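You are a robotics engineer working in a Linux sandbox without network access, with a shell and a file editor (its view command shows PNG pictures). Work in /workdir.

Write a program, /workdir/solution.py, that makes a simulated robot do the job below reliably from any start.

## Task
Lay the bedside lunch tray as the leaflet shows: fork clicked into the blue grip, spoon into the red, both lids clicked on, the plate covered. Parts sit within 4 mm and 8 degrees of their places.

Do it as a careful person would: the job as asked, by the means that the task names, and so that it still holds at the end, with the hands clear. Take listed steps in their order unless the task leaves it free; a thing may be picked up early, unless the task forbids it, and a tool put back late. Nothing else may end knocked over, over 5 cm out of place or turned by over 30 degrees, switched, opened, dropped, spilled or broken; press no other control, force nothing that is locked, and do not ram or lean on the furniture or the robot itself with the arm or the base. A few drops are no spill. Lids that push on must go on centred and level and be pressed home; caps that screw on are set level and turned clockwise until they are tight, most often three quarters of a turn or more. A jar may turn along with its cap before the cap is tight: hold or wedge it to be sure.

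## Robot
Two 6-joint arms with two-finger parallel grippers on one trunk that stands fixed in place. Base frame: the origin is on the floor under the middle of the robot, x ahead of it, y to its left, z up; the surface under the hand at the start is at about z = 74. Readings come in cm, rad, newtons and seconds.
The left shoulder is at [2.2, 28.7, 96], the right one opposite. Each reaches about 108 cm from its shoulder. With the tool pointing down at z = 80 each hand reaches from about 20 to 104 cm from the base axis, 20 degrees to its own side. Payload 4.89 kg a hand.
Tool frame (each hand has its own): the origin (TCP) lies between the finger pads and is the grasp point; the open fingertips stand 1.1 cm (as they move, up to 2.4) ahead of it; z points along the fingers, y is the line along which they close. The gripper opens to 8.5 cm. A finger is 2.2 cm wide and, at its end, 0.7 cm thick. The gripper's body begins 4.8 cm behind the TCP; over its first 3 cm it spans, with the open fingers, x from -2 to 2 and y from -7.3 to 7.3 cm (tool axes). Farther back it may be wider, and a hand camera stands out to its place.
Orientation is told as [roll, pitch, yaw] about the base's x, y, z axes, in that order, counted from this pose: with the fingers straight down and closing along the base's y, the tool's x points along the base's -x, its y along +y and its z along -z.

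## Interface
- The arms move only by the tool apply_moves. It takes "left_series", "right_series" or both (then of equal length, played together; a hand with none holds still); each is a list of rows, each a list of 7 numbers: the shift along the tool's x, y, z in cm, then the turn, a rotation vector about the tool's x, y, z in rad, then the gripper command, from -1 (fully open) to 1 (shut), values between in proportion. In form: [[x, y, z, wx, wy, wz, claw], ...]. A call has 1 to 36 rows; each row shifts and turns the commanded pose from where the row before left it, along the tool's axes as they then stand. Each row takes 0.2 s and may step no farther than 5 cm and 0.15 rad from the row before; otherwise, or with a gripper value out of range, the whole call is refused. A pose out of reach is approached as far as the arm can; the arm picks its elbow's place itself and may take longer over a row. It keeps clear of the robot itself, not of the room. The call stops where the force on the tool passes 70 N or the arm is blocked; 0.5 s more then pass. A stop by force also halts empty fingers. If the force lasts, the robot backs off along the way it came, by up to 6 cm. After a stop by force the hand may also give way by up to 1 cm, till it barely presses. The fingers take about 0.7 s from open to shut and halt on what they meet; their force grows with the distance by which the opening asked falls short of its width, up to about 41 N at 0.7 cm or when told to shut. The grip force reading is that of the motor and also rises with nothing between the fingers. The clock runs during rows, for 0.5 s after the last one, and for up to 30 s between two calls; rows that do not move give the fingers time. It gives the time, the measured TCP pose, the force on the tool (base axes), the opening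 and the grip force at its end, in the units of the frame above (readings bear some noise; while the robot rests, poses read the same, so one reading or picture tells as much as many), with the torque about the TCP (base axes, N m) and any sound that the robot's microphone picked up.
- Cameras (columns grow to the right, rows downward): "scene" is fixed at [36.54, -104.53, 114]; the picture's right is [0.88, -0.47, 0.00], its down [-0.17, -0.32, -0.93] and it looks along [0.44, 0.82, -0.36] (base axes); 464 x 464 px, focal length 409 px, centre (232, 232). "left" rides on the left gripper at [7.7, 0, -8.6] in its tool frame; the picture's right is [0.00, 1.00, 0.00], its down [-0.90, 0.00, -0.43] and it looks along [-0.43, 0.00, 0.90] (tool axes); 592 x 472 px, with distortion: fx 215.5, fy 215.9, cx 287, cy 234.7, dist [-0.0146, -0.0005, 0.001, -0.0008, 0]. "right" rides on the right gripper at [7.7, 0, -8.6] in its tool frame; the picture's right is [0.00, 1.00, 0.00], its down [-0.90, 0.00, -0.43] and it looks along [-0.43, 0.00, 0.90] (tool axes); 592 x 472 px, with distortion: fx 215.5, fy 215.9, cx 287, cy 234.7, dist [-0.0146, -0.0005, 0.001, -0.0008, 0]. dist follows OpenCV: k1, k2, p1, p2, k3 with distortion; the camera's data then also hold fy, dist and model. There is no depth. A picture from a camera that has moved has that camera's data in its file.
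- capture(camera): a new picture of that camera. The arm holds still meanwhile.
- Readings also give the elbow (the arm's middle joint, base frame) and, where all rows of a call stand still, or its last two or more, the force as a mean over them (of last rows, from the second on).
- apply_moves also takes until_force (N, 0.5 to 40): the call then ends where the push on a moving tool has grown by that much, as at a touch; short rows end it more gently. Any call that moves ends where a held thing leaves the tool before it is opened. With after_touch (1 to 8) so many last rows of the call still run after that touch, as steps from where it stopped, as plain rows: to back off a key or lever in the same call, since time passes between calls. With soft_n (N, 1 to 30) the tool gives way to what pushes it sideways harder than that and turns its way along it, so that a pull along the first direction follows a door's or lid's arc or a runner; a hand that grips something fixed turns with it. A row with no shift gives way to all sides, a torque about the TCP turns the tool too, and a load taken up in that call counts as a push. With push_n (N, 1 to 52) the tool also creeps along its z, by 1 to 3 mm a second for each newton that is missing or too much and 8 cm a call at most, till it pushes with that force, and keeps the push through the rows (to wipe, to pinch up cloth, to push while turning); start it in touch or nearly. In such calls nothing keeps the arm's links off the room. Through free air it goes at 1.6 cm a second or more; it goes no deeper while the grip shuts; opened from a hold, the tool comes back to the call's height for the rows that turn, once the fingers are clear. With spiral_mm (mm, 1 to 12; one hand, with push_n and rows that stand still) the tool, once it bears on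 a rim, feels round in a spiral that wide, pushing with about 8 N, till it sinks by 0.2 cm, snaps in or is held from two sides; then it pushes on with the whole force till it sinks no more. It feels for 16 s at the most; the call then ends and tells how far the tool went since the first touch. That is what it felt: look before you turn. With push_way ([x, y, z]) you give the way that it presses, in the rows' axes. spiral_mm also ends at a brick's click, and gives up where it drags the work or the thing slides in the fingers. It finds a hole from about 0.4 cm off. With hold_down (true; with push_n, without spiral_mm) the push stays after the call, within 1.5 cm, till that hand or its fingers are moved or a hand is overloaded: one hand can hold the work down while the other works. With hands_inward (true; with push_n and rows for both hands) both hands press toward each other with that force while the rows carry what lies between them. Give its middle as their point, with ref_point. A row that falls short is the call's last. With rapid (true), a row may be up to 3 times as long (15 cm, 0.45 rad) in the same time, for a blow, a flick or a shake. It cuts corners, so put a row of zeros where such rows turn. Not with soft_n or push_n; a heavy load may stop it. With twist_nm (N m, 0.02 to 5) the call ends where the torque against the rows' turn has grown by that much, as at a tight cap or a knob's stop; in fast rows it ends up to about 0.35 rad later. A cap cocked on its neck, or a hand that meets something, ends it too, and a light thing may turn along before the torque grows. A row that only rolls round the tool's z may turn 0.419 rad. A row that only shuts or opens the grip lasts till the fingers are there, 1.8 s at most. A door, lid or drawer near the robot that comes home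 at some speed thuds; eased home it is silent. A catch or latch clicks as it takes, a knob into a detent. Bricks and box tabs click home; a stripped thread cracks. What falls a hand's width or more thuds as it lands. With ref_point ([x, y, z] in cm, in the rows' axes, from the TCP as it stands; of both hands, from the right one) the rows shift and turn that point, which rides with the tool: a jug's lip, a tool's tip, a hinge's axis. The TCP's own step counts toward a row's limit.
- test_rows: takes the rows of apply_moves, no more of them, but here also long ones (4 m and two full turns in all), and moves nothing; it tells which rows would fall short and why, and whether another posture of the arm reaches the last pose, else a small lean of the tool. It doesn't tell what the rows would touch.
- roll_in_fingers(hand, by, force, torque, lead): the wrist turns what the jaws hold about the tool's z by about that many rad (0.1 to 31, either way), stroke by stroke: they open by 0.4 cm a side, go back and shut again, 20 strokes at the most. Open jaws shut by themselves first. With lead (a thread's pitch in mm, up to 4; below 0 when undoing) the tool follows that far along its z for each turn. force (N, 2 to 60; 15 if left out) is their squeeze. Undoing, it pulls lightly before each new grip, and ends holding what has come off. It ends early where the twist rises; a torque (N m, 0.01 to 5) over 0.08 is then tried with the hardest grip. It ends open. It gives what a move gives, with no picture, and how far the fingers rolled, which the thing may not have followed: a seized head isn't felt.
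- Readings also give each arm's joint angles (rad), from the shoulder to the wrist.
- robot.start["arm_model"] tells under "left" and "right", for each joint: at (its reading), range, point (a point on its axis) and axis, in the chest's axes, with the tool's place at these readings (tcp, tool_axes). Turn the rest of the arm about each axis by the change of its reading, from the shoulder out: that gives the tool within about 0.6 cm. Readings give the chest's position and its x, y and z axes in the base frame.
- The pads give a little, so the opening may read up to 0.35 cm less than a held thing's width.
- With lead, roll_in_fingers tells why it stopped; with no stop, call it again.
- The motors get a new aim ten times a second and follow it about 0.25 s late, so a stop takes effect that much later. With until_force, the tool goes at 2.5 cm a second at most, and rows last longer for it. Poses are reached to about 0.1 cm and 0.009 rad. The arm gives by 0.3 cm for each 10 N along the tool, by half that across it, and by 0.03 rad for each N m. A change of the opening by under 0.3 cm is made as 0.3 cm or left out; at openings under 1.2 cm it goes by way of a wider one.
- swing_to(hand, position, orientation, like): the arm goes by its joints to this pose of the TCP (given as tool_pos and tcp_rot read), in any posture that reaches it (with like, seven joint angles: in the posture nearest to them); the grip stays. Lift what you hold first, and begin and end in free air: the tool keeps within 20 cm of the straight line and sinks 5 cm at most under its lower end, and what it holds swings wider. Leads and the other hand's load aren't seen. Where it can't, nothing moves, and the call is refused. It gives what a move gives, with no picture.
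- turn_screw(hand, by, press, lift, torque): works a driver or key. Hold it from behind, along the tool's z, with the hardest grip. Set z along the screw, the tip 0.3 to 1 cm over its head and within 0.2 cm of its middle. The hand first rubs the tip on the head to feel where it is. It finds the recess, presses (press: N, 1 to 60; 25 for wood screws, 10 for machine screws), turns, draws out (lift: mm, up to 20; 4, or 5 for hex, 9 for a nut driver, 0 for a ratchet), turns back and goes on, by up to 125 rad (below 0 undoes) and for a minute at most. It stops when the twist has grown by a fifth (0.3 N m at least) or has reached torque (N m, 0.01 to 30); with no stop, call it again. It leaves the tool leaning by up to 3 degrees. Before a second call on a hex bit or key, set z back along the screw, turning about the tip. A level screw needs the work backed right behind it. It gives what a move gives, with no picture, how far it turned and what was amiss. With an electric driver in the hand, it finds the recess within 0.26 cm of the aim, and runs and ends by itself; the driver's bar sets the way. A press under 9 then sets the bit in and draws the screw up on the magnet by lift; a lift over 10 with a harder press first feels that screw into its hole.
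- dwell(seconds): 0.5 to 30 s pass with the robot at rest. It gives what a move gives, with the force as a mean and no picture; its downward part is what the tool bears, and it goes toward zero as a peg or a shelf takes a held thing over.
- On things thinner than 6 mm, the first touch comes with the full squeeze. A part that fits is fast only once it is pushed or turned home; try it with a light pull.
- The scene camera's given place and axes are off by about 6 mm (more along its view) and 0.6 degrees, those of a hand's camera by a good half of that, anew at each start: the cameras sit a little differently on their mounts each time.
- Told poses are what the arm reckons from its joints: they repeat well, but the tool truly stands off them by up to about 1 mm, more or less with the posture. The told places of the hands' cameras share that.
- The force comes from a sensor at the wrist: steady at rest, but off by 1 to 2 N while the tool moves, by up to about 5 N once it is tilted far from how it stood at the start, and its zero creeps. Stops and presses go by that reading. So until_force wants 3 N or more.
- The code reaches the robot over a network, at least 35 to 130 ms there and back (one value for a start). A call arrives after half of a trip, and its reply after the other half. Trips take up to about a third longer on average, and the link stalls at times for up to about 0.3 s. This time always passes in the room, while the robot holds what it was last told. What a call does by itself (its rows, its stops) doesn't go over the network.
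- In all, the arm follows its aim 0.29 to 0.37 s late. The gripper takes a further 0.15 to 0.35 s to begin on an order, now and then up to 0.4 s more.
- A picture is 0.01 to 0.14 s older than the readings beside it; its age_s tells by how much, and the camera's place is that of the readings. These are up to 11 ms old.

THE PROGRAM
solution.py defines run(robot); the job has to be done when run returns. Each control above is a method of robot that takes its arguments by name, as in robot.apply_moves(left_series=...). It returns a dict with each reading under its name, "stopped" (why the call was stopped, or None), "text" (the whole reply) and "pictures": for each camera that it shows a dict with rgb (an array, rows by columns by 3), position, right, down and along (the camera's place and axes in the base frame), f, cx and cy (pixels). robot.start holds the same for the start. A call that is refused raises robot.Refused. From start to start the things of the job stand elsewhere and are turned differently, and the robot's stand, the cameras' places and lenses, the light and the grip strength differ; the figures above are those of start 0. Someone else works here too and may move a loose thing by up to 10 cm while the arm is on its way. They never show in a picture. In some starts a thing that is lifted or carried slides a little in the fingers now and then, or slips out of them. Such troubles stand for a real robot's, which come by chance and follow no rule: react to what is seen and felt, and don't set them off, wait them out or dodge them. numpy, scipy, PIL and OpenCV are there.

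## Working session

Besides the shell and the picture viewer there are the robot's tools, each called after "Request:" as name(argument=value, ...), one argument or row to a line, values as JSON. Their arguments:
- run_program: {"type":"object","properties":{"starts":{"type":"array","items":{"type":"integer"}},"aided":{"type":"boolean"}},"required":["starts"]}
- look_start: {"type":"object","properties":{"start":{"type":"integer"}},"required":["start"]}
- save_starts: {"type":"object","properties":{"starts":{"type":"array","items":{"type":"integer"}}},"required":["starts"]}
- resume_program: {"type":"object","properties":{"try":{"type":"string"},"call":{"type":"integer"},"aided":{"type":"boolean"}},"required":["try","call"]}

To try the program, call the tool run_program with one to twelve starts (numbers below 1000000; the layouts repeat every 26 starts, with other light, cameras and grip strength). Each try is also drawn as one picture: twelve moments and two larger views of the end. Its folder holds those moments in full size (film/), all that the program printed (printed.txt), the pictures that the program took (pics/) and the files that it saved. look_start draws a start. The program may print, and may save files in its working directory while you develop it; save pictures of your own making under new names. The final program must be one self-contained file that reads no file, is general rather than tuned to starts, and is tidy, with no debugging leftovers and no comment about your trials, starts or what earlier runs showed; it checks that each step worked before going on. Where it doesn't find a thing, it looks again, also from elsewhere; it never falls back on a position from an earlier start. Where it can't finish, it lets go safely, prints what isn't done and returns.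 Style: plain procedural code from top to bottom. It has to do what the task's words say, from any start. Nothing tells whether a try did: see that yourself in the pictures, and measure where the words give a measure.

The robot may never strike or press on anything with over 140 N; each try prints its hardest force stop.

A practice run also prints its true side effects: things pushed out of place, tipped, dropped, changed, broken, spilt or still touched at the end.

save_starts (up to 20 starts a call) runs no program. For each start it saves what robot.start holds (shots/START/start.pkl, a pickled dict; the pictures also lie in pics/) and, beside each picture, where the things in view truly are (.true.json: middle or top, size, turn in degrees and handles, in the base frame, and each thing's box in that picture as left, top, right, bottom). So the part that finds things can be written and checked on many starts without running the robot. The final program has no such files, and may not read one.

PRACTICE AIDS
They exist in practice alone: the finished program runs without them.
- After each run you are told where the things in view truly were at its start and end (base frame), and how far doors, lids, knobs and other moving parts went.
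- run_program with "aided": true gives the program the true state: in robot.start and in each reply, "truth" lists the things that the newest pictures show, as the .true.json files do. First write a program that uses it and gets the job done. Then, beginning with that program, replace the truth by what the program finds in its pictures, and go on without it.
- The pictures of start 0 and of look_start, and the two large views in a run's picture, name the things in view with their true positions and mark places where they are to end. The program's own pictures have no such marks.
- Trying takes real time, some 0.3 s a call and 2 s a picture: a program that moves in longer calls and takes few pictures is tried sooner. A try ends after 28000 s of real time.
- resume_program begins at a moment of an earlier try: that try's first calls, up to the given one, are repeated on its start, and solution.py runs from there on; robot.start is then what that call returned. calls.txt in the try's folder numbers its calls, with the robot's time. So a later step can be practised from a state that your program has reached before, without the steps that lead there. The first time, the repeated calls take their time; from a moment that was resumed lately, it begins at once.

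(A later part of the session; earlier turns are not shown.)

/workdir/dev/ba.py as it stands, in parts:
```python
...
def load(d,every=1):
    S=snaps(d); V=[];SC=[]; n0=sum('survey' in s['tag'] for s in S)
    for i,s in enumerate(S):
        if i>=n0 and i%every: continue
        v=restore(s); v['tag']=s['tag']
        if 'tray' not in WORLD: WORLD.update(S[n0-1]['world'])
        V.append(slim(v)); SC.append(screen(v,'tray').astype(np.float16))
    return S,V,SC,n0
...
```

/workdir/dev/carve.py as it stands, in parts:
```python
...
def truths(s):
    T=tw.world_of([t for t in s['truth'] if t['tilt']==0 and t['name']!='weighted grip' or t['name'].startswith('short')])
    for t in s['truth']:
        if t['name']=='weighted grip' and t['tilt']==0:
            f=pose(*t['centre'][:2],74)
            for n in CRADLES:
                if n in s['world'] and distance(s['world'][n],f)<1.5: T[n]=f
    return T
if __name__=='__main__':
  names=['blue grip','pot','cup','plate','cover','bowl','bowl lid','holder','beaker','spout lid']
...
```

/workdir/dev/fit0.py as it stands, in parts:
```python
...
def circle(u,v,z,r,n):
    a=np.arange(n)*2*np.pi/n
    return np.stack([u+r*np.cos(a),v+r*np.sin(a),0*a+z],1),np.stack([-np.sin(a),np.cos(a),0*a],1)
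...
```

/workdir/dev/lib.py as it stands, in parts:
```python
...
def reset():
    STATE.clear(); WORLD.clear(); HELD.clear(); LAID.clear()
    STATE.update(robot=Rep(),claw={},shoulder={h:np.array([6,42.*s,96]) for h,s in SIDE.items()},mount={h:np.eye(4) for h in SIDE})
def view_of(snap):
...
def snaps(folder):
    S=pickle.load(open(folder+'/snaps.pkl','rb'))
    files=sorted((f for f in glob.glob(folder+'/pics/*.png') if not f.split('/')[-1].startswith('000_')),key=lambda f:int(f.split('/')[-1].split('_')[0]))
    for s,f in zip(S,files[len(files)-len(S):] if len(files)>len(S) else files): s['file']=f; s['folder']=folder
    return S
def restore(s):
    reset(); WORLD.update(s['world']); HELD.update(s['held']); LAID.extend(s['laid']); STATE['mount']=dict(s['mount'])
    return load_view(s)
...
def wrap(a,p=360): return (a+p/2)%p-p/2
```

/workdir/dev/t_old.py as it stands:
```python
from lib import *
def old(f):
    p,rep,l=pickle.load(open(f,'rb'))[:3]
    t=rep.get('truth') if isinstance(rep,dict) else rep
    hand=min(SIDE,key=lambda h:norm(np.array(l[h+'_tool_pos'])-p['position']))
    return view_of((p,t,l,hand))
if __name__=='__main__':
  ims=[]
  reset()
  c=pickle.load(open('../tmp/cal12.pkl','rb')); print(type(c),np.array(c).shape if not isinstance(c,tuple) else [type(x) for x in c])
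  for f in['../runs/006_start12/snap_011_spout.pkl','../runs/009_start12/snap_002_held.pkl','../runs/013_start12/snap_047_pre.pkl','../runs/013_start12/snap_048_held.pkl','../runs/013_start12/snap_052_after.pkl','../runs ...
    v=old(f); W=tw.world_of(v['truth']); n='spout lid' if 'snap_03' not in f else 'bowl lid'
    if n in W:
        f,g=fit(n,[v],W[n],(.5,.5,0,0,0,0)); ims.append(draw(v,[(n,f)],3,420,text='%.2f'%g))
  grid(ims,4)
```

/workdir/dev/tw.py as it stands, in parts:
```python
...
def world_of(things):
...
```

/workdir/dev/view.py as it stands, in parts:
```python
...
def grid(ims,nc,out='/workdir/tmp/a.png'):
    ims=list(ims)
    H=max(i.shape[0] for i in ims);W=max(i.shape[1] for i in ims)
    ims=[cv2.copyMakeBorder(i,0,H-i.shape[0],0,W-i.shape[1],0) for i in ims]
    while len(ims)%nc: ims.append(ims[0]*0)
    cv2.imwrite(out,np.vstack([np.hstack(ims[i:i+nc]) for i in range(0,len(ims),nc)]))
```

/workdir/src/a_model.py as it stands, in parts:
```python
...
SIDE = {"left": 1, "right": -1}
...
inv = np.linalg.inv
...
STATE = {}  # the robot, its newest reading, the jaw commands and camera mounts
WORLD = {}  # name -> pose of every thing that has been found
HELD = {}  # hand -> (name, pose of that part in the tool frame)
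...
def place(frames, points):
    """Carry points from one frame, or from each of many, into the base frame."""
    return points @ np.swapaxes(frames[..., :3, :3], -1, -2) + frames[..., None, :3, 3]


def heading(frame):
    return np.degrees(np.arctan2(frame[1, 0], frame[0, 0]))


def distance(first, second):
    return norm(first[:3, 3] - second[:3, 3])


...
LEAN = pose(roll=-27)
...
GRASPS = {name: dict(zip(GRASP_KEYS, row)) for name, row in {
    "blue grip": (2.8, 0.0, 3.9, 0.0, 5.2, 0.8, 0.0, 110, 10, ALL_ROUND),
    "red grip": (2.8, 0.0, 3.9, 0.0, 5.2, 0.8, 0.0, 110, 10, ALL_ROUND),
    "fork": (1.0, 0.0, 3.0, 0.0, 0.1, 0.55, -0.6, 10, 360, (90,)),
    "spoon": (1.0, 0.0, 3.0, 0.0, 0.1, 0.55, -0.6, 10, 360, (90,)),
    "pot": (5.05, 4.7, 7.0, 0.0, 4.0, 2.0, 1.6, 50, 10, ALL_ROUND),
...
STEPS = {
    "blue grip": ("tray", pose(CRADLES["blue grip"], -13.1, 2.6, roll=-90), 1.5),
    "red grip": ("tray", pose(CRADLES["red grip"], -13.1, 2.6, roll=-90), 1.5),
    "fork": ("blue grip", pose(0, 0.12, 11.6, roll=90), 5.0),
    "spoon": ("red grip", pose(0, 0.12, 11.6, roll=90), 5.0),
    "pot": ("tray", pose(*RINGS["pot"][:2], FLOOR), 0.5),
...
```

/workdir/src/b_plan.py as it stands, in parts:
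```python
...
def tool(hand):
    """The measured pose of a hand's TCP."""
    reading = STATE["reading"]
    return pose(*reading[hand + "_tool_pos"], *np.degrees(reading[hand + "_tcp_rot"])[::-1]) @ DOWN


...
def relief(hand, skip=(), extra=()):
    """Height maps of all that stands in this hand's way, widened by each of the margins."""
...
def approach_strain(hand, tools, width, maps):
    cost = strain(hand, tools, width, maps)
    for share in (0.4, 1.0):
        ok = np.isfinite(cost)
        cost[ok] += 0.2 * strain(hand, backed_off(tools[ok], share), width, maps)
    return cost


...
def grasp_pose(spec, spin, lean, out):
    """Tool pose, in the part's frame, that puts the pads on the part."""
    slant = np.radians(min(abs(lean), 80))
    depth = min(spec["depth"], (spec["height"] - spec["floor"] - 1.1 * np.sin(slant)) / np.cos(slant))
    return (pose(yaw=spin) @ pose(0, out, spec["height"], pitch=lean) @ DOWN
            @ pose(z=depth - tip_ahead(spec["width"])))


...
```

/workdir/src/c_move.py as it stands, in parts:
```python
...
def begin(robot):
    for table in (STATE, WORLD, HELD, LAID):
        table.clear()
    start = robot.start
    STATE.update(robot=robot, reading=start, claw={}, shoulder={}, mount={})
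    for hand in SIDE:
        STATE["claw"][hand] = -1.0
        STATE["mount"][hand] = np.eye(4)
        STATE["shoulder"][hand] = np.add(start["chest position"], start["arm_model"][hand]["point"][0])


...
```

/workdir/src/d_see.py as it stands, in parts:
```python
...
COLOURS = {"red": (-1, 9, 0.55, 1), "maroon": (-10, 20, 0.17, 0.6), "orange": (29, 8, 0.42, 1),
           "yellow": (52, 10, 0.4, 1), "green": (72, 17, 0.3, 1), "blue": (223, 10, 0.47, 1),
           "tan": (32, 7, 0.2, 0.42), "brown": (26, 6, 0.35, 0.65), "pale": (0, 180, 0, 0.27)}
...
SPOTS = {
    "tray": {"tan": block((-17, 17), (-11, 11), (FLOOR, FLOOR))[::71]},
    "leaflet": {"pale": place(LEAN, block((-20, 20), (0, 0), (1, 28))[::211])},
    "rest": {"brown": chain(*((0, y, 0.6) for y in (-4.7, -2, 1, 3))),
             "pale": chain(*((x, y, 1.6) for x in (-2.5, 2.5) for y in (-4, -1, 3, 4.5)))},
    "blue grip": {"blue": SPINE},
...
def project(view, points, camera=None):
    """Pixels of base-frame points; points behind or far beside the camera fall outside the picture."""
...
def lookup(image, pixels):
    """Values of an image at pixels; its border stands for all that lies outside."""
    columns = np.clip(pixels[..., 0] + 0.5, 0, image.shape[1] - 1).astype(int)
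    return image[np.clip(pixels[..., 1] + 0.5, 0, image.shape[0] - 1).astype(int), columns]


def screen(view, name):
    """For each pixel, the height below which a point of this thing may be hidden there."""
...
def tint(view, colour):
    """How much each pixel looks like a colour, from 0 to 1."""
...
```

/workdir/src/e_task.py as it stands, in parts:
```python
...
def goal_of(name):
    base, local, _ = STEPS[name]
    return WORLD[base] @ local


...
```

View /workdir/tmp/a.png

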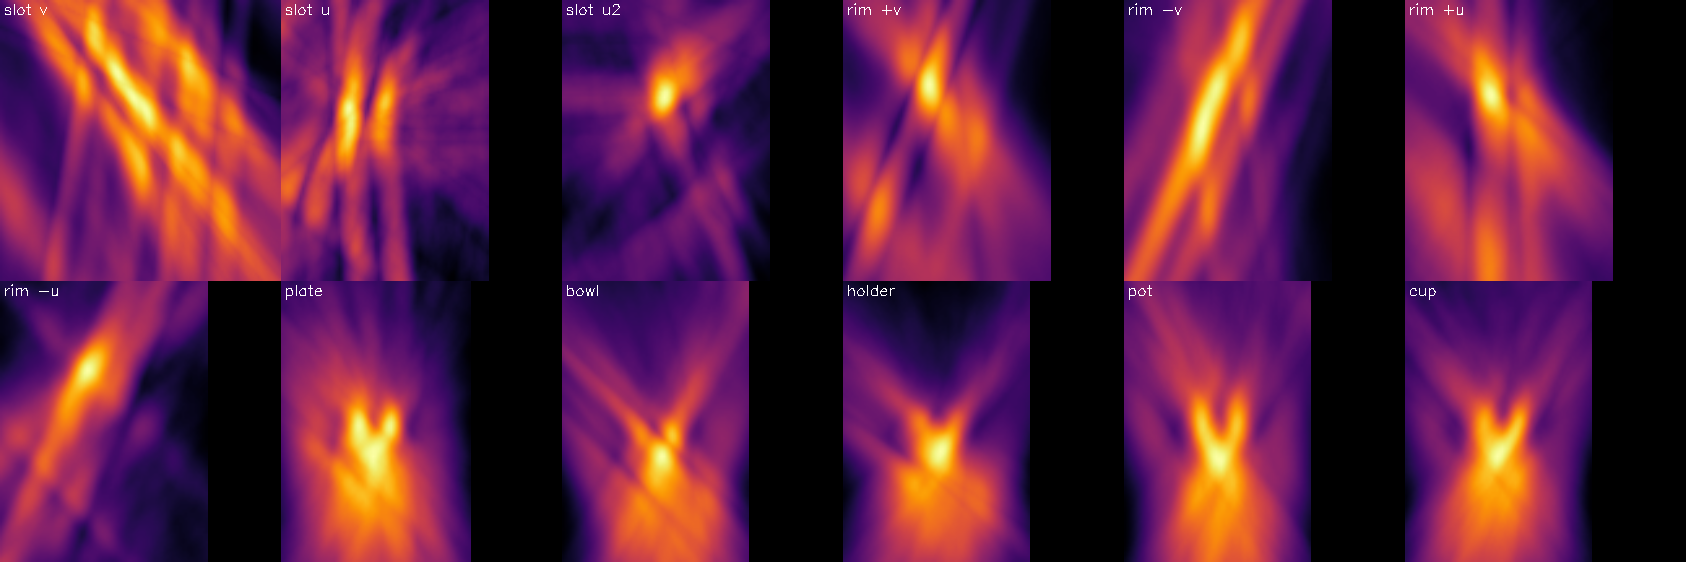

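```bash
cd /workdir/dev; cat > t_x.py <<'E'
from t_old import *
reset()
for f in sorted(glob.glob('../runs/018_start12/*.pkl'))+sorted(glob.glob('../runs/013_start12/*after.pkl'))[-1:]:
    v=old(f); W=tw.world_of(v['truth'])
    if 'tray' in W: print(f[-16:],W['tray'][:2,3],heading(W['tray']),*[(n,(inv(W['tray'])@W[n])[:3,3].round(2).tolist()) for n in ('card','cup','pot') if n in W])
E
python t_x.py; cat > t_col.py <<'E'
from carve import *
import collections
R=collections.defaultdict(list)
for d in sys.argv[1:]:
    for k,s in enumerate(snaps(d)):
        T=truths(s); n=s['tag'].split('/')[0].split(':')[1]
        if not n or n not in s['world']: continue
        v=restore(s); held=n in [x for x,_ in HELD.values()]
        if not held and (n not in T or distance(T[n],WORLD[n])>.6): continue
        hid=screen(v,n)
        for c,sp in SPOTS[n].items():
            p=place(WORLD[n],sp); u=project(v,p); fr=lookup(hid,u)<p[:,2]
            if fr.any():
                h=lookup(v['hsv'],u)[fr]; h[:,0]=wrap(h[:,0]-COLOURS[c][0]); R[n,c].append(np.r_[np.median(h,0),lookup(tint(v,c),u)[fr].mean()])
for k,r in R.items():
    r=np.array(r); print(k,len(r),COLOURS[k[1]],*[np.percentile(r[:,i],(2,20,80,98)).round(0 if i==0 else 2) for i in range(4)])
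E
python t_col.py ../runs/020_start0 ../runs/020_start1 ../runs/020_start4
```

```text
nap_001_side.pkl [61.3 -6.6] -92.0 ('card', [-16.18, 21.95, 0.8]) ('cup', [34.74, 28.13, 0.0]) ('pot', [-2.27, 21.93, 0.0])
nap_002_side.pkl [61.3 -6.6] -92.0 ('card', [-16.18, 21.95, 0.8]) ('cup', [34.74, 28.13, 0.0]) ('pot', [-2.27, 21.93, 0.0])
ap_003_front.pkl [61.3 -6.6] -92.0 ('card', [-16.18, 21.95, 0.8]) ('cup', [34.74, 28.13, 0.0]) ('pot', [-2.27, 21.93, 0.0])
ap_004_front.pkl [61.3 -6.6] -92.0 ('card', [-16.18, 21.95, 0.8]) ('cup', [34.74, 28.13, 0.0]) ('pot', [-2.27, 21.93, 0.0])
ap_005_front.pkl [61.3 -6.6] -92.0 ('card', [-16.18, 21.95, 0.8]) ('cup', [34.74, 28.13, 0.0]) ('pot', [-2.27, 21.93, 0.0])
snap_006_w85.pkl [61.3 -6.6] -92.0 ('card', [-16.18, 21.95, 0.8]) ('cup', [34.74, 28.13, 0.0]) ('pot', [-2.27, 21.93, 0.0])
snap_007_w75.pkl [61.3 -6.6] -92.0 ('card', [-16.18, 21.95, 0.8]) ('cup', [34.74, 28.13, 0.0]) ('pot', [-2.27, 21.93, 0.0])
snap_008_w65.pkl [61.3 -6.6] -92.0 ('card', [-16.18, 21.95, 0.8]) ('cup', [34.74, 28.13, 0.0]) ('pot', [-2.27, 21.93, 0.0])
snap_009_w55.pkl [61.3 -6.6] -92.0 ('card', [-16.18, 21.95, 0.8]) ('cup', [34.74, 28.13, 0.0]) ('pot', [-2.27, 21.93, 0.0])
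snap_010_w45.pkl [61.3 -6.6] -92.0 ('card', [-16.18, 21.95, 0.8]) ('cup', [34.74, 28.13, 0.0]) ('pot', [-2.27, 21.93, 0.0])
snap_011_w35.pkl [61.3 -6.6] -92.0 ('card', [-16.18, 21.95, 0.8]) ('cup', [34.74, 28.13, 0.0]) ('pot', [-2.27, 21.93, 0.0])
snap_012_w25.pkl [61.3 -6.6] -92.0 ('card', [-16.18, 21.95, 0.8]) ('cup', [34.74, 28.13, 0.0]) ('pot', [-2.27, 21.93, 0.0])
snap_013_w15.pkl [61.3 -6.6] -92.0 ('card', [-16.18, 21.95, 0.8]) ('cup', [34.74, 28.13, 0.0]) ('pot', [-2.27, 21.93, 0.0])
/snap_014_w0.pkl [61.3 -6.6] -92.0 ('card', [-16.18, 21.95, 0.8]) ('cup', [34.74, 28.13, 0.0]) ('pot', [-2.27, 21.93, 0.0])
nap_015_edge.pkl [61.3 -6.6] -92.0 ('card', [-16.18, 21.95, 1.4]) ('cup', [34.74, 28.13, 0.0]) ('pot', [-2.27, 21.93, 0.0])
nap_016_edge.pkl [61.3 -6.6] -92.0 ('card', [-16.18, 21.95, 1.4]) ('cup', [34.74, 28.13, 0.0]) ('pot', [-2.27, 21.93, 0.0])
nap_017_edge.pkl [61.3 -6.6] -92.0 ('card', [-16.18, 21.95, 1.4]) ('cup', [34.74, 28.13, 0.0]) ('pot', [-2.27, 21.93, 0.0])
nap_018_edge.pkl [61.3 -6.6] -92.0 ('card', [-16.18, 21.95, 1.3]) ('cup', [34.74, 28.13, 0.0]) ('pot', [-2.27, 21.93, 0.0])
nap_019_edge.pkl [61.3 -6.6] -92.0 ('card', [-16.18, 21.95, 1.4]) ('cup', [34.74, 28.13, 0.0]) ('pot', [-2.27, 21.93, 0.0])
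ap_052_after.pkl [61.3 -6.6] -92.0 ('card', [-14.26, 10.01, 0.7]) ('cup', [-6.15, 9.79, 0.7]) ('pot', [1.36, 9.85, 0.7])
('blue grip', 'blue') 54 (223, 10, 0.47, 1) [-3. -2. -1. -1.] [0.7  0.7  0.75 0.86] [0.2  0.23 0.3  0.41] [1. 1. 1. 1.]
('red grip', 'red') 30 (-1, 9, 0.55, 1) [-17. -14.  -0.   0.] [0.58 0.6  0.71 0.73] [0.23 0.28 0.38 0.54] [0.09 0.4  1.   1.  ]
('spoon', 'pale') 17 (0, 180, 0, 0.27) [-136. -126.  -97.   -3.] [0.08 0.09 0.14 0.68] [0.15 0.17 0.35 0.61] [0.13 0.98 1.   1.  ]
('pot', 'orange') 27 (29, 8, 0.42, 1) [1. 2. 5. 7.] [0.59 0.6  0.62 0.68] [0.31 0.35 0.76 0.82] [0.9  0.96 1.   1.  ]
('cup', 'pale') 27 (0, 180, 0, 0.27) [-137. -125.    9.   23.] [0.03 0.05 0.14 0.22] [0.24 0.28 0.42 0.48] [0.72 0.96 1.   1.  ]
('plate', 'red') 28 (-1, 9, 0.55, 1) [-2. -1. -0.  1.] [0.6  0.72 0.8  0.87] [0.19 0.25 0.32 0.39] [0.63 0.67 1.   1.  ]
('plate', 'green') 28 (72, 17, 0.3, 1) [-21.   8.  15.  17.] [0.43 0.44 0.47 0.53] [0.24 0.4  0.44 0.46] [0.47 0.94 1.   1.  ]
('plate', 'orange') 25 (29, 8, 0.42, 1) [-6. -5. -3. -2.] [0.63 0.66 0.7  0.73] [0.42 0.57 0.68 0.71] [1. 1. 1. 1.]
('cover', 'maroon') 23 (-10, 20, 0.17, 0.6) [-15. -10.  -7.  -5.] [0.44 0.46 0.5  0.51] [0.23 0.26 0.3  0.32] [0.83 0.86 1.   1.  ]
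('bowl', 'green') 53 (72, 17, 0.3, 1) [-7. -3.  1.  2.] [0.22 0.23 0.46 0.52] [0.35 0.42 0.48 0.52] [0.45 0.48 1.   1.  ]
('bowl', 'pale') 53 (0, 180, 0, 0.27) [-103.  -31.   32.   37.] [0.02 0.04 0.1  0.14] [0.5  0.55 0.62 0.76] [0.67 1.   1.   1.  ]
('bowl lid', 'maroon') 28 (-10, 20, 0.17, 0.6) [-10.  -7.   3.   8.] [0.31 0.39 0.47 0.5 ] [0.19 0.24 0.35 0.49] [0.89 0.97 1.   1.  ]
('holder', 'blue') 27 (223, 10, 0.47, 1) [-4. -3.  4.  6.] [0.75 0.78 0.85 0.88] [0.12 0.15 0.3  0.39] [0.73 0.89 1.   1.  ]
('beaker', 'pale') 51 (0, 180, 0, 0.27) [-138. -133.   26.   36.] [0.09 0.12 0.13 0.22] [0.12 0.36 0.42 0.61] [0.8 1.  1.  1. ]
('spout lid', 'blue') 40 (223, 10, 0.47, 1) [-4. -3.  0.  2.] [0.46 0.53 0.73 0.81] [0.29 0.31 0.58 0.65] [0.7  0.91 1.   1.  ]
('fork', 'pale') 13 (0, 180, 0, 0.27) [-127. -123.  -62.  -22.] [0.05 0.06 0.1  0.12] [0.17 0.2  0.28 0.32] [1. 1. 1. 1.]
('card', 'yellow') 42 (52, 10, 0.4, 1) [-4. -3.  2.  4.] [0.65 0.68 0.77 0.78] [0.28 0.38 0.56 0.6 ] [0.96 0.98 1.   1.  ]
```

```bash
cd /workdir/dev; cat > t_plan1.py <<'E'
from carve import *
def state_before(d,name):
    S=snaps(d); k=list(STEPS).index(name)
    s=[s for s in S if ('lay:'+name) in s['tag'] or any('lay:'+n in s['tag'] for n in list(STEPS)[k+1:])][0]
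    restore(s); HELD.clear(); STATE['reading']=dict(s['reading'])
    for h in SIDE: STATE['reading'][h+'_tool_pos']=[46,50*SIDE[h],103]; STATE['reading'][h+'_tcp_rot']=[0,0,0]
    STATE['shoulder']={h:np.array(pickle.load(open('../shots/0/start.pkl','rb'))['arm_model'][h]['point'][0])+[0,0,96] for h in SIDE}
    return S
if __name__=='__main__':
  for d in('../runs/020_start0','../runs/020_start1'):
    S=state_before(d,'card'); name='card'; spec=GRASPS[name]; print(STATE['shoulder'])
    T={}
    for s in S: T.update(truths(s))
    print(*[(n,WORLD[n][:3,3].round(1).tolist(),round(heading(WORLD[n])),T[n][:3,3].round(1).tolist() if n in T else '') for n in('card','stand','leaflet')])
    for hand in SIDE:
        maps=relief(hand,skip=[name])
        for spin in spec['spins']:
            G=np.array([grasp_pose(spec,spin,l,0) for l in range(-50,51,10)])
            print(hand,spin,approach_strain(hand,WORLD[name]@G,spec['gap'],maps).round(0),approach_strain(hand,goal_of(name)@G,spec['width']+.8,maps).round(0))
E
python t_plan1.py; grep -A3 "> lay (card)" ../runs/020_start1/log.txt | cut -c1-200;  sed -n '/> lay (card)/,/> lay (plate)/p' ../runs/020_start1/log.txt | tail -12 | cut -c1-200
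```

```text
{'left': array([ 6., 42., 96.]), 'right': array([  6., -42.,  96.])}
('card', [97.5, -2.6, 74.8], -138, [98.2, -3.3, 74.8]) ('stand', [97.5, -2.6, 74.0], -138, [98.2, -3.3, 74.0]) ('leaflet', [88.7, -13.3, 74.0], -92, [103.2, -15.0, 74.0])
left 90 [inf inf inf inf inf inf inf inf inf inf inf] [ 2.  2.  2.  2.  2.  2. inf inf inf inf inf]
left 270 [inf inf inf inf inf inf inf inf inf inf inf] [inf inf inf inf inf  3.  3.  3.  3.  3.  3.]
right 90 [inf inf inf inf inf inf inf inf inf inf inf] [inf inf  2.  2.  2.  2. inf inf inf inf inf]
right 270 [inf inf inf inf inf inf inf inf inf inf inf] [inf inf inf inf inf  3.  3.  3.  2. inf inf]
{'left': array([ 6., 42., 96.]), 'right': array([  6., -42.,  96.])}
('card', [89.3, 4.2, 74.8], -102, [89.0, 4.3, 74.8]) ('stand', [89.3, 4.2, 74.0], -102, [89.0, 4.3, 74.0]) ('leaflet', [97.1, 0.2, 74.0], -90, [97.1, -3.9, 74.0])
left 90 [inf  2.  1.  2.  2. inf inf inf inf inf inf] [ 2.  2.  2.  2.  2.  2.  2.  2.  2. inf inf]
left 270 [inf inf inf inf inf inf inf inf inf inf inf] [inf inf inf inf inf inf inf inf inf inf inf]
right 90 [inf  2.  2.  2. inf inf inf inf inf inf inf] [inf  2.  2.  2.  2. inf inf inf inf inf inf]
right 270 [inf inf inf inf inf inf inf  3.  2.  2. inf] [inf inf inf inf inf inf  3.  2.  2.  2. inf]
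 386.3  > lay (card)
 386.3    > take (card)
 386.3      = plan (card, <76.48 15.53 74.70 | -91.1 0.0 0.0>) -> (left, <-0.00 -0.10 4.06 | -90.0 10.0 -180.0>, <0.00 0.00 0.00 | 0.0 0.0 0.0>) 
 386.3      .279 l 2  [ 46.04  49.97 103.03] F [ 0.  -0.2 -0.2] w 7.68 g 0.0   
 392.6      photo 281 left take:card
 392.6        = fit (card, (v281), <89.27 4.21 74.80 | -102.2 0.0 0.0>, (0.50, 0.50, 0, 0 ..)) -> (<88.97 4.19 74.80 | -101.9 0.0 0.0>, 0.49) 
 392.6        = fit (card, (v281), <89.07 4.21 74.80 | 75.8 0.0 0.0>, (0.50, 0.50, 0, 0 ..)) -> (<88.97 4.19 74.80 | 78.1 0.0 0.0>, 0.49) 
 392.6        = fit (card, (v281), <87.67 4.51 74.80 | 95.8 0.0 0.0>, (0.50, 0.50, 0, 0 ..)) -> (<87.53 4.68 74.80 | 95.0 0.0 0.0>, 0.16) 
 392.6        = fit (card, (v281), <89.57 5.61 74.80 | 75.8 0.0 0.0>, (0.50, 0.50, 0, 0 ..)) -> (<89.33 5.80 74.80 | 76.4 0.0 0.0>, 0.19) 
 392.6        = fit (card, (v281), <91.07 4.51 74.80 | 119.8 0.0 0.0>, (0.50, 0.50, 0, 0 ..)) -> (<91.12 4.44 74.80 | 118.8 0.0 0.0>, 0.14) 
 392.6      = recheck (card, v281) -> 9.71 
 392.6      = plan (card, <76.48 15.53 74.70 | -91.1 0.0 0.0>) -> None 
 392.6    ! take RuntimeError('no hand can take the card to its place')
 392.6  ! lay RuntimeError('no hand can take the card to its place')
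 392.6  .282 l 18  [ 45.9   49.89 102.81] F [ 0.3 -0.3 -0.2] w 7.68 g 0.0   
 397.2  > lay (plate)
```

```bash
cd /workdir/dev; cat > t_leaf.py <<'E'
from carve import *
K=16; x,z=np.meshgrid(np.linspace(-25,25,50*K),np.linspace(33,-3,36*K)); ims=[]
for d,ids in(('020_start0',(2,6)),('020_start4',(2,6))):
    S=snaps('../runs/'+d); T={}
    for s in S: T.update(truths(s))
    for i in ids:
        s=S[i]; s['mount']=S[20]['mount']; v=restore(s)
        p=place(T['leaflet']@LEAN,np.stack([x,0*x,z],-1).reshape(-1,3)); im=cv2.remap(v['rgb'],project(v,p).astype(np.float32).reshape(*x.shape,2),None,cv2.INTER_CUBIC)[:,:,::-1]
        im=np.clip(im*1.4,0,255).astype(np.uint8).copy()
        for a in range(-25,26,5):
            for b in range(0,34,5): cv2.circle(im,((a+25)*K,(33-b)*K),2,(0,255,0),-1)
        ims.append(im)
grid(ims,2)
E
python t_leaf.py; grep "leaflet" ../runs/020_start0/log.txt | cut -c1-200
```

```text
  25.4      = fit (leaflet, (v3, v5, v7, v9 ..), <105.00 -15.00 74.00 | -90.0 0.0 0.0>, (0.50, 0.50, 0, 0 ..)) -> (<105.01 -15.23 74.00 | -89.3 0.0 0.0>, 0.36) 
  25.4      = fit (leaflet, (v3, v5, v7, v9 ..), <88.67 -13.00 74.00 | -92.0 0.0 0.0>, (0.50, 0.50, 0, 0 ..)) -> (<88.70 -13.27 74.00 | -91.6 0.0 0.0>, 0.37) 
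  25.4      = fit (leaflet, (v3, v5, v7, v9 ..), <88.67 -5.00 74.00 | -90.0 0.0 0.0>, (0.50, 0.50, 0, 0 ..)) -> (<88.68 -4.74 74.00 | -90.2 0.0 0.0>, 0.29) 
  25.4      = fit (leaflet, (v3, v5, v7, v9 ..), <104.00 -14.67 74.00 | -92.0 0.0 0.0>, (0.50, 0.50, 0, 0 ..)) -> (<103.95 -15.12 74.00 | -90.6 0.0 0.0>, 0.36) 
  25.4    = find_anywhere (leaflet, (v3, v5, v7, v9 ..)) -> (<88.70 -13.27 74.00 | -91.6 0.0 0.0>, 0.37) 
```

View /workdir/tmp/a.png

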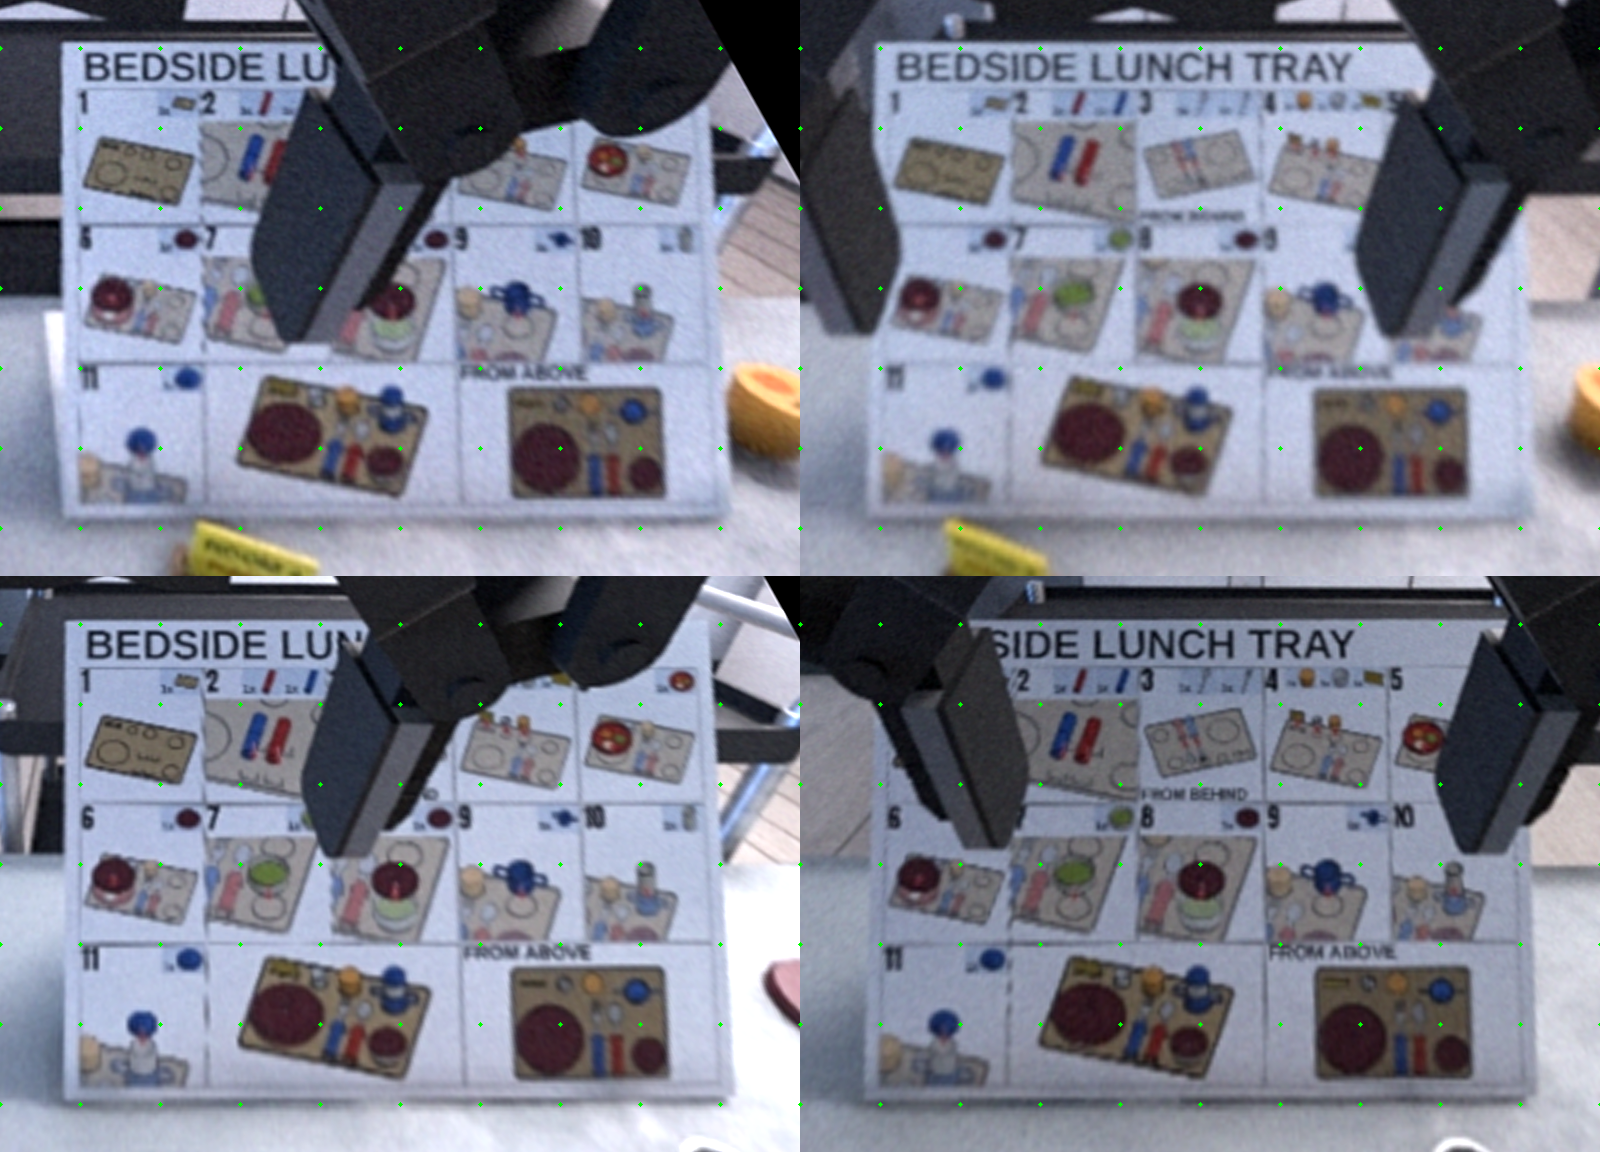

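```bash
cd /workdir; for s in 0 1 4; do echo "== $s"; grep -B2 " snap" runs/020_start$s/log.txt | grep -v '^--' | cut -c9-110 | sed 's/  */ /g'; done; sed -n '/> hold_tray/,/= push_till/p' runs/020_start4/log.txt | grep -v photo | cut -c1-170 | sed 's/  */ /g' | head -30
```

```text
== 0
 .162 r 1 [ 72. -19.75 78.46] F [ 9.8 -0.6 -1.3] w 1.0 g 40.8 
 .163 r 1 [ 71.97 -19.8 78.53] F [13.6 -0.2 -1.1] w 1.0 g 40.5 
 .164 r 1 [ 71.87 -19.76 78.54] F [15.1 -0.4 -1.5] w 1.0 g 40.6 snap 
 .367 r 1 [ 65.18 -27.49 82.58] F [ 1.1 -1.3 17.2] w 3.48 g 2.3 
 .368 r 1 [ 65.2 -27.48 82.57] F [ 0.7 -1.5 19.6] w 3.52 g 2.5 
 .369 r 1 [ 65.02 -27.42 82.2 ] F [ 0.2 -0.1 0.6] w 3.4 g 0.1 snap stopped in row 1 (right han
== 1
 .433 r 1 [ 57.92 -13.2 82.25] F [-2.5 0.1 14.5] w 3.44 g 1.4 
 .434 r 1 [ 57.93 -13.17 82.24] F [-4. -1. 16.7] w 3.44 g 1.1 
 .435 r 1 [ 57.88 -13.18 82.14] F [-4.2 -0.7 19.7] w 3.44 g 2.1 snap 
 .567 r 1 [ 73.91 -11.57 87.14] F [-1.7 1.8 17.5] w 3.24 g 6.1 
 .568 r 1 [ 73.96 -11.55 87.11] F [-2.2 1.6 20.6] w 3.24 g 5.5 
 .569 r 1 [ 73.86 -11.54 87.04] F [-1.7 1.4 20.8] w 3.24 g 5.3 snap 
== 4
 .247 r 1 [ 67.75 -16.38 78.58] F [ 6.7 -1.1 -1.7] w 1.01 g 28.0 
 .248 r 1 [ 67.72 -16.4 78.6 ] F [ 9.5 -0.8 -1.5] w 1.01 g 27.9 
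 .249 r 1 [ 67.61 -16.39 78.65] F [10.5 -0.8 -1.8] w 1.01 g 28.2 snap 
 .677 r 1 [ 60.7 -24.24 82.85] F [-1.9 -1.1 14.6] w 3.46 g 2.4 
 .678 r 1 [ 60.71 -24.27 82.82] F [-1.6 -1.9 16.7] w 3.53 g 2.9 
 .679 r 1 [ 60.77 -24.32 82.52] F [-0.3 -2.2 12.4] w 4.44 g 3.5 snap 
 .871 r 1 [ 77.31 -22.01 87.72] F [-2.6 5.4 27.3] w 3.29 g 6.7 
 .872 r 1 [ 77.27 -22.01 87.68] F [-2.8 6.3 28.6] w 3.33 g 7.3 
 .873 r 1 [ 77.32 -22.16 87.02] F [-1.4 2.3 19.7] w 3.25 g 7.7 snap 
 388.1 > hold_tray (left, ([[ 67.72 -16.73 75.2 ]
 [ 67.53 -16.92 76.07]
 [ 67.72 -16, [[ 67.74 -17.74 75.2 ]
 [ 67.54 -17.93 76.06]
 [ 67.74 -17, [[ 68.04 -16.53 79.35]
 [ 67.84 -16.72 80.21]
 [ 68.04 -16, [[ 68.06 -17.94 79.35]
 [ 67.87 -18.13 80.21]
 [ 68.06 -17 ..))
 388.1 .224 l 2 [ 45.97 50.08 102.76] F [-1.2 1. -0.7] w 0.0 g 21.6 
 390.4 .225 l 17 [72.38 -1.3 84.8 ] F [-0.4 0. 0.5] w 0.0 g 21.4 
 394.8 .227 l 5 [73.19 -2.76 77.73] F [-0.6 -0.2 0.9] w 0.0 g 22.4 
 396.7 .228 l 2 [73.27 -2.81 77.72] F [-0.7 0.2 1. ] w 0.0 g 21.7 
 397.9 .229 l 2 [73.27 -2.8 77.72] F [-0.4 -0.1 1.2] w 0.0 g 22.1 
 399.1 .230 l 2 [73.13 -2.81 77.84] F [-0.2 0. 0.9] w 0.0 g 21.4 
 400.3 .231 l 7 {'until_force': 4} [73.13 -2.84 77.32] F [ 1. -0.1 1.7] w 0.0 g 21.8 stopped in row 6 (left hand): the force on the tool changed by as much as w
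 402.0 .232 l 5 {'push_n': 30, 'push_way': [0.5000000000000001, -5.551115123125783e-17, 0.8660254037844385], 'hold_down': True} [73.1 -2.82 77.31] F [-6.9 2.5 30
 403.8 = fit (spoon, (v234), <73.57 -16.33 77.98 | -89.2 -0.0 -0.1>, (0.15, 0.05, 0.10, 0.02 ..)) -> (<73.50 -16.39 77.94 | -89.0 -0.3 0.4>, 0.47) 
 403.8 = fit (red grip, (v234), <55.96 -16.64 76.60 | -88.9 0.0 -90.0>, (0.20, 0.20, 0, 0 ..)) -> (<56.02 -16.70 76.60 | -89.0 0.0 -90.0>, 0.62) 
 403.8 .235 r 2 [ 73.24 -16.32 78.44] F [-0.3 -0.1 -0.2] w 1.01 g 27.7 
 406.3 .236 r 2 [ 73.15 -16.31 78.5 ] F [-0.4 -0.2 0.1] w 1.01 g 27.8 
 407.4 .237 r 2 [ 73.16 -16.35 78.59] F [-0.4 -0.4 -0.2] w 1.01 g 28.0 
 408.6 .238 r 2 [ 73.12 -16.3 78.47] F [ 0.4 -0.6 -0.5] w 1.01 g 28.6 
 409.8 .241 r 17 {'until_force': 4} [ 68.26 -16.4 78.5 ] F [ 0.5 0.4 -1.2] w 1.01 g 28.1 
 414.3 > push_till_click (right, [-1. -0.02 -0. ], 28)
 414.3 .242 r 1 [ 68.11 -16.37 78.53] F [ 1.2 -1.3 -1.1] w 1.01 g 27.9 
 415.3 .243 r 1 [ 67.98 -16.43 78.56] F [ 0.8 0.2 -1.4] w 1.01 g 27.7 
 416.3 .244 r 1 [ 67.86 -16.4 78.48] F [ 1.2 -0.6 -1.8] w 1.01 g 27.4 
 417.3 .245 r 1 [ 67.82 -16.41 78.51] F [ 1.9 -0.5 -1. ] w 1.01 g 28.0 
 418.3 .246 r 1 [ 67.76 -16.37 78.53] F [ 4.7 -2. -0.8] w 1.01 g 26.8 
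```

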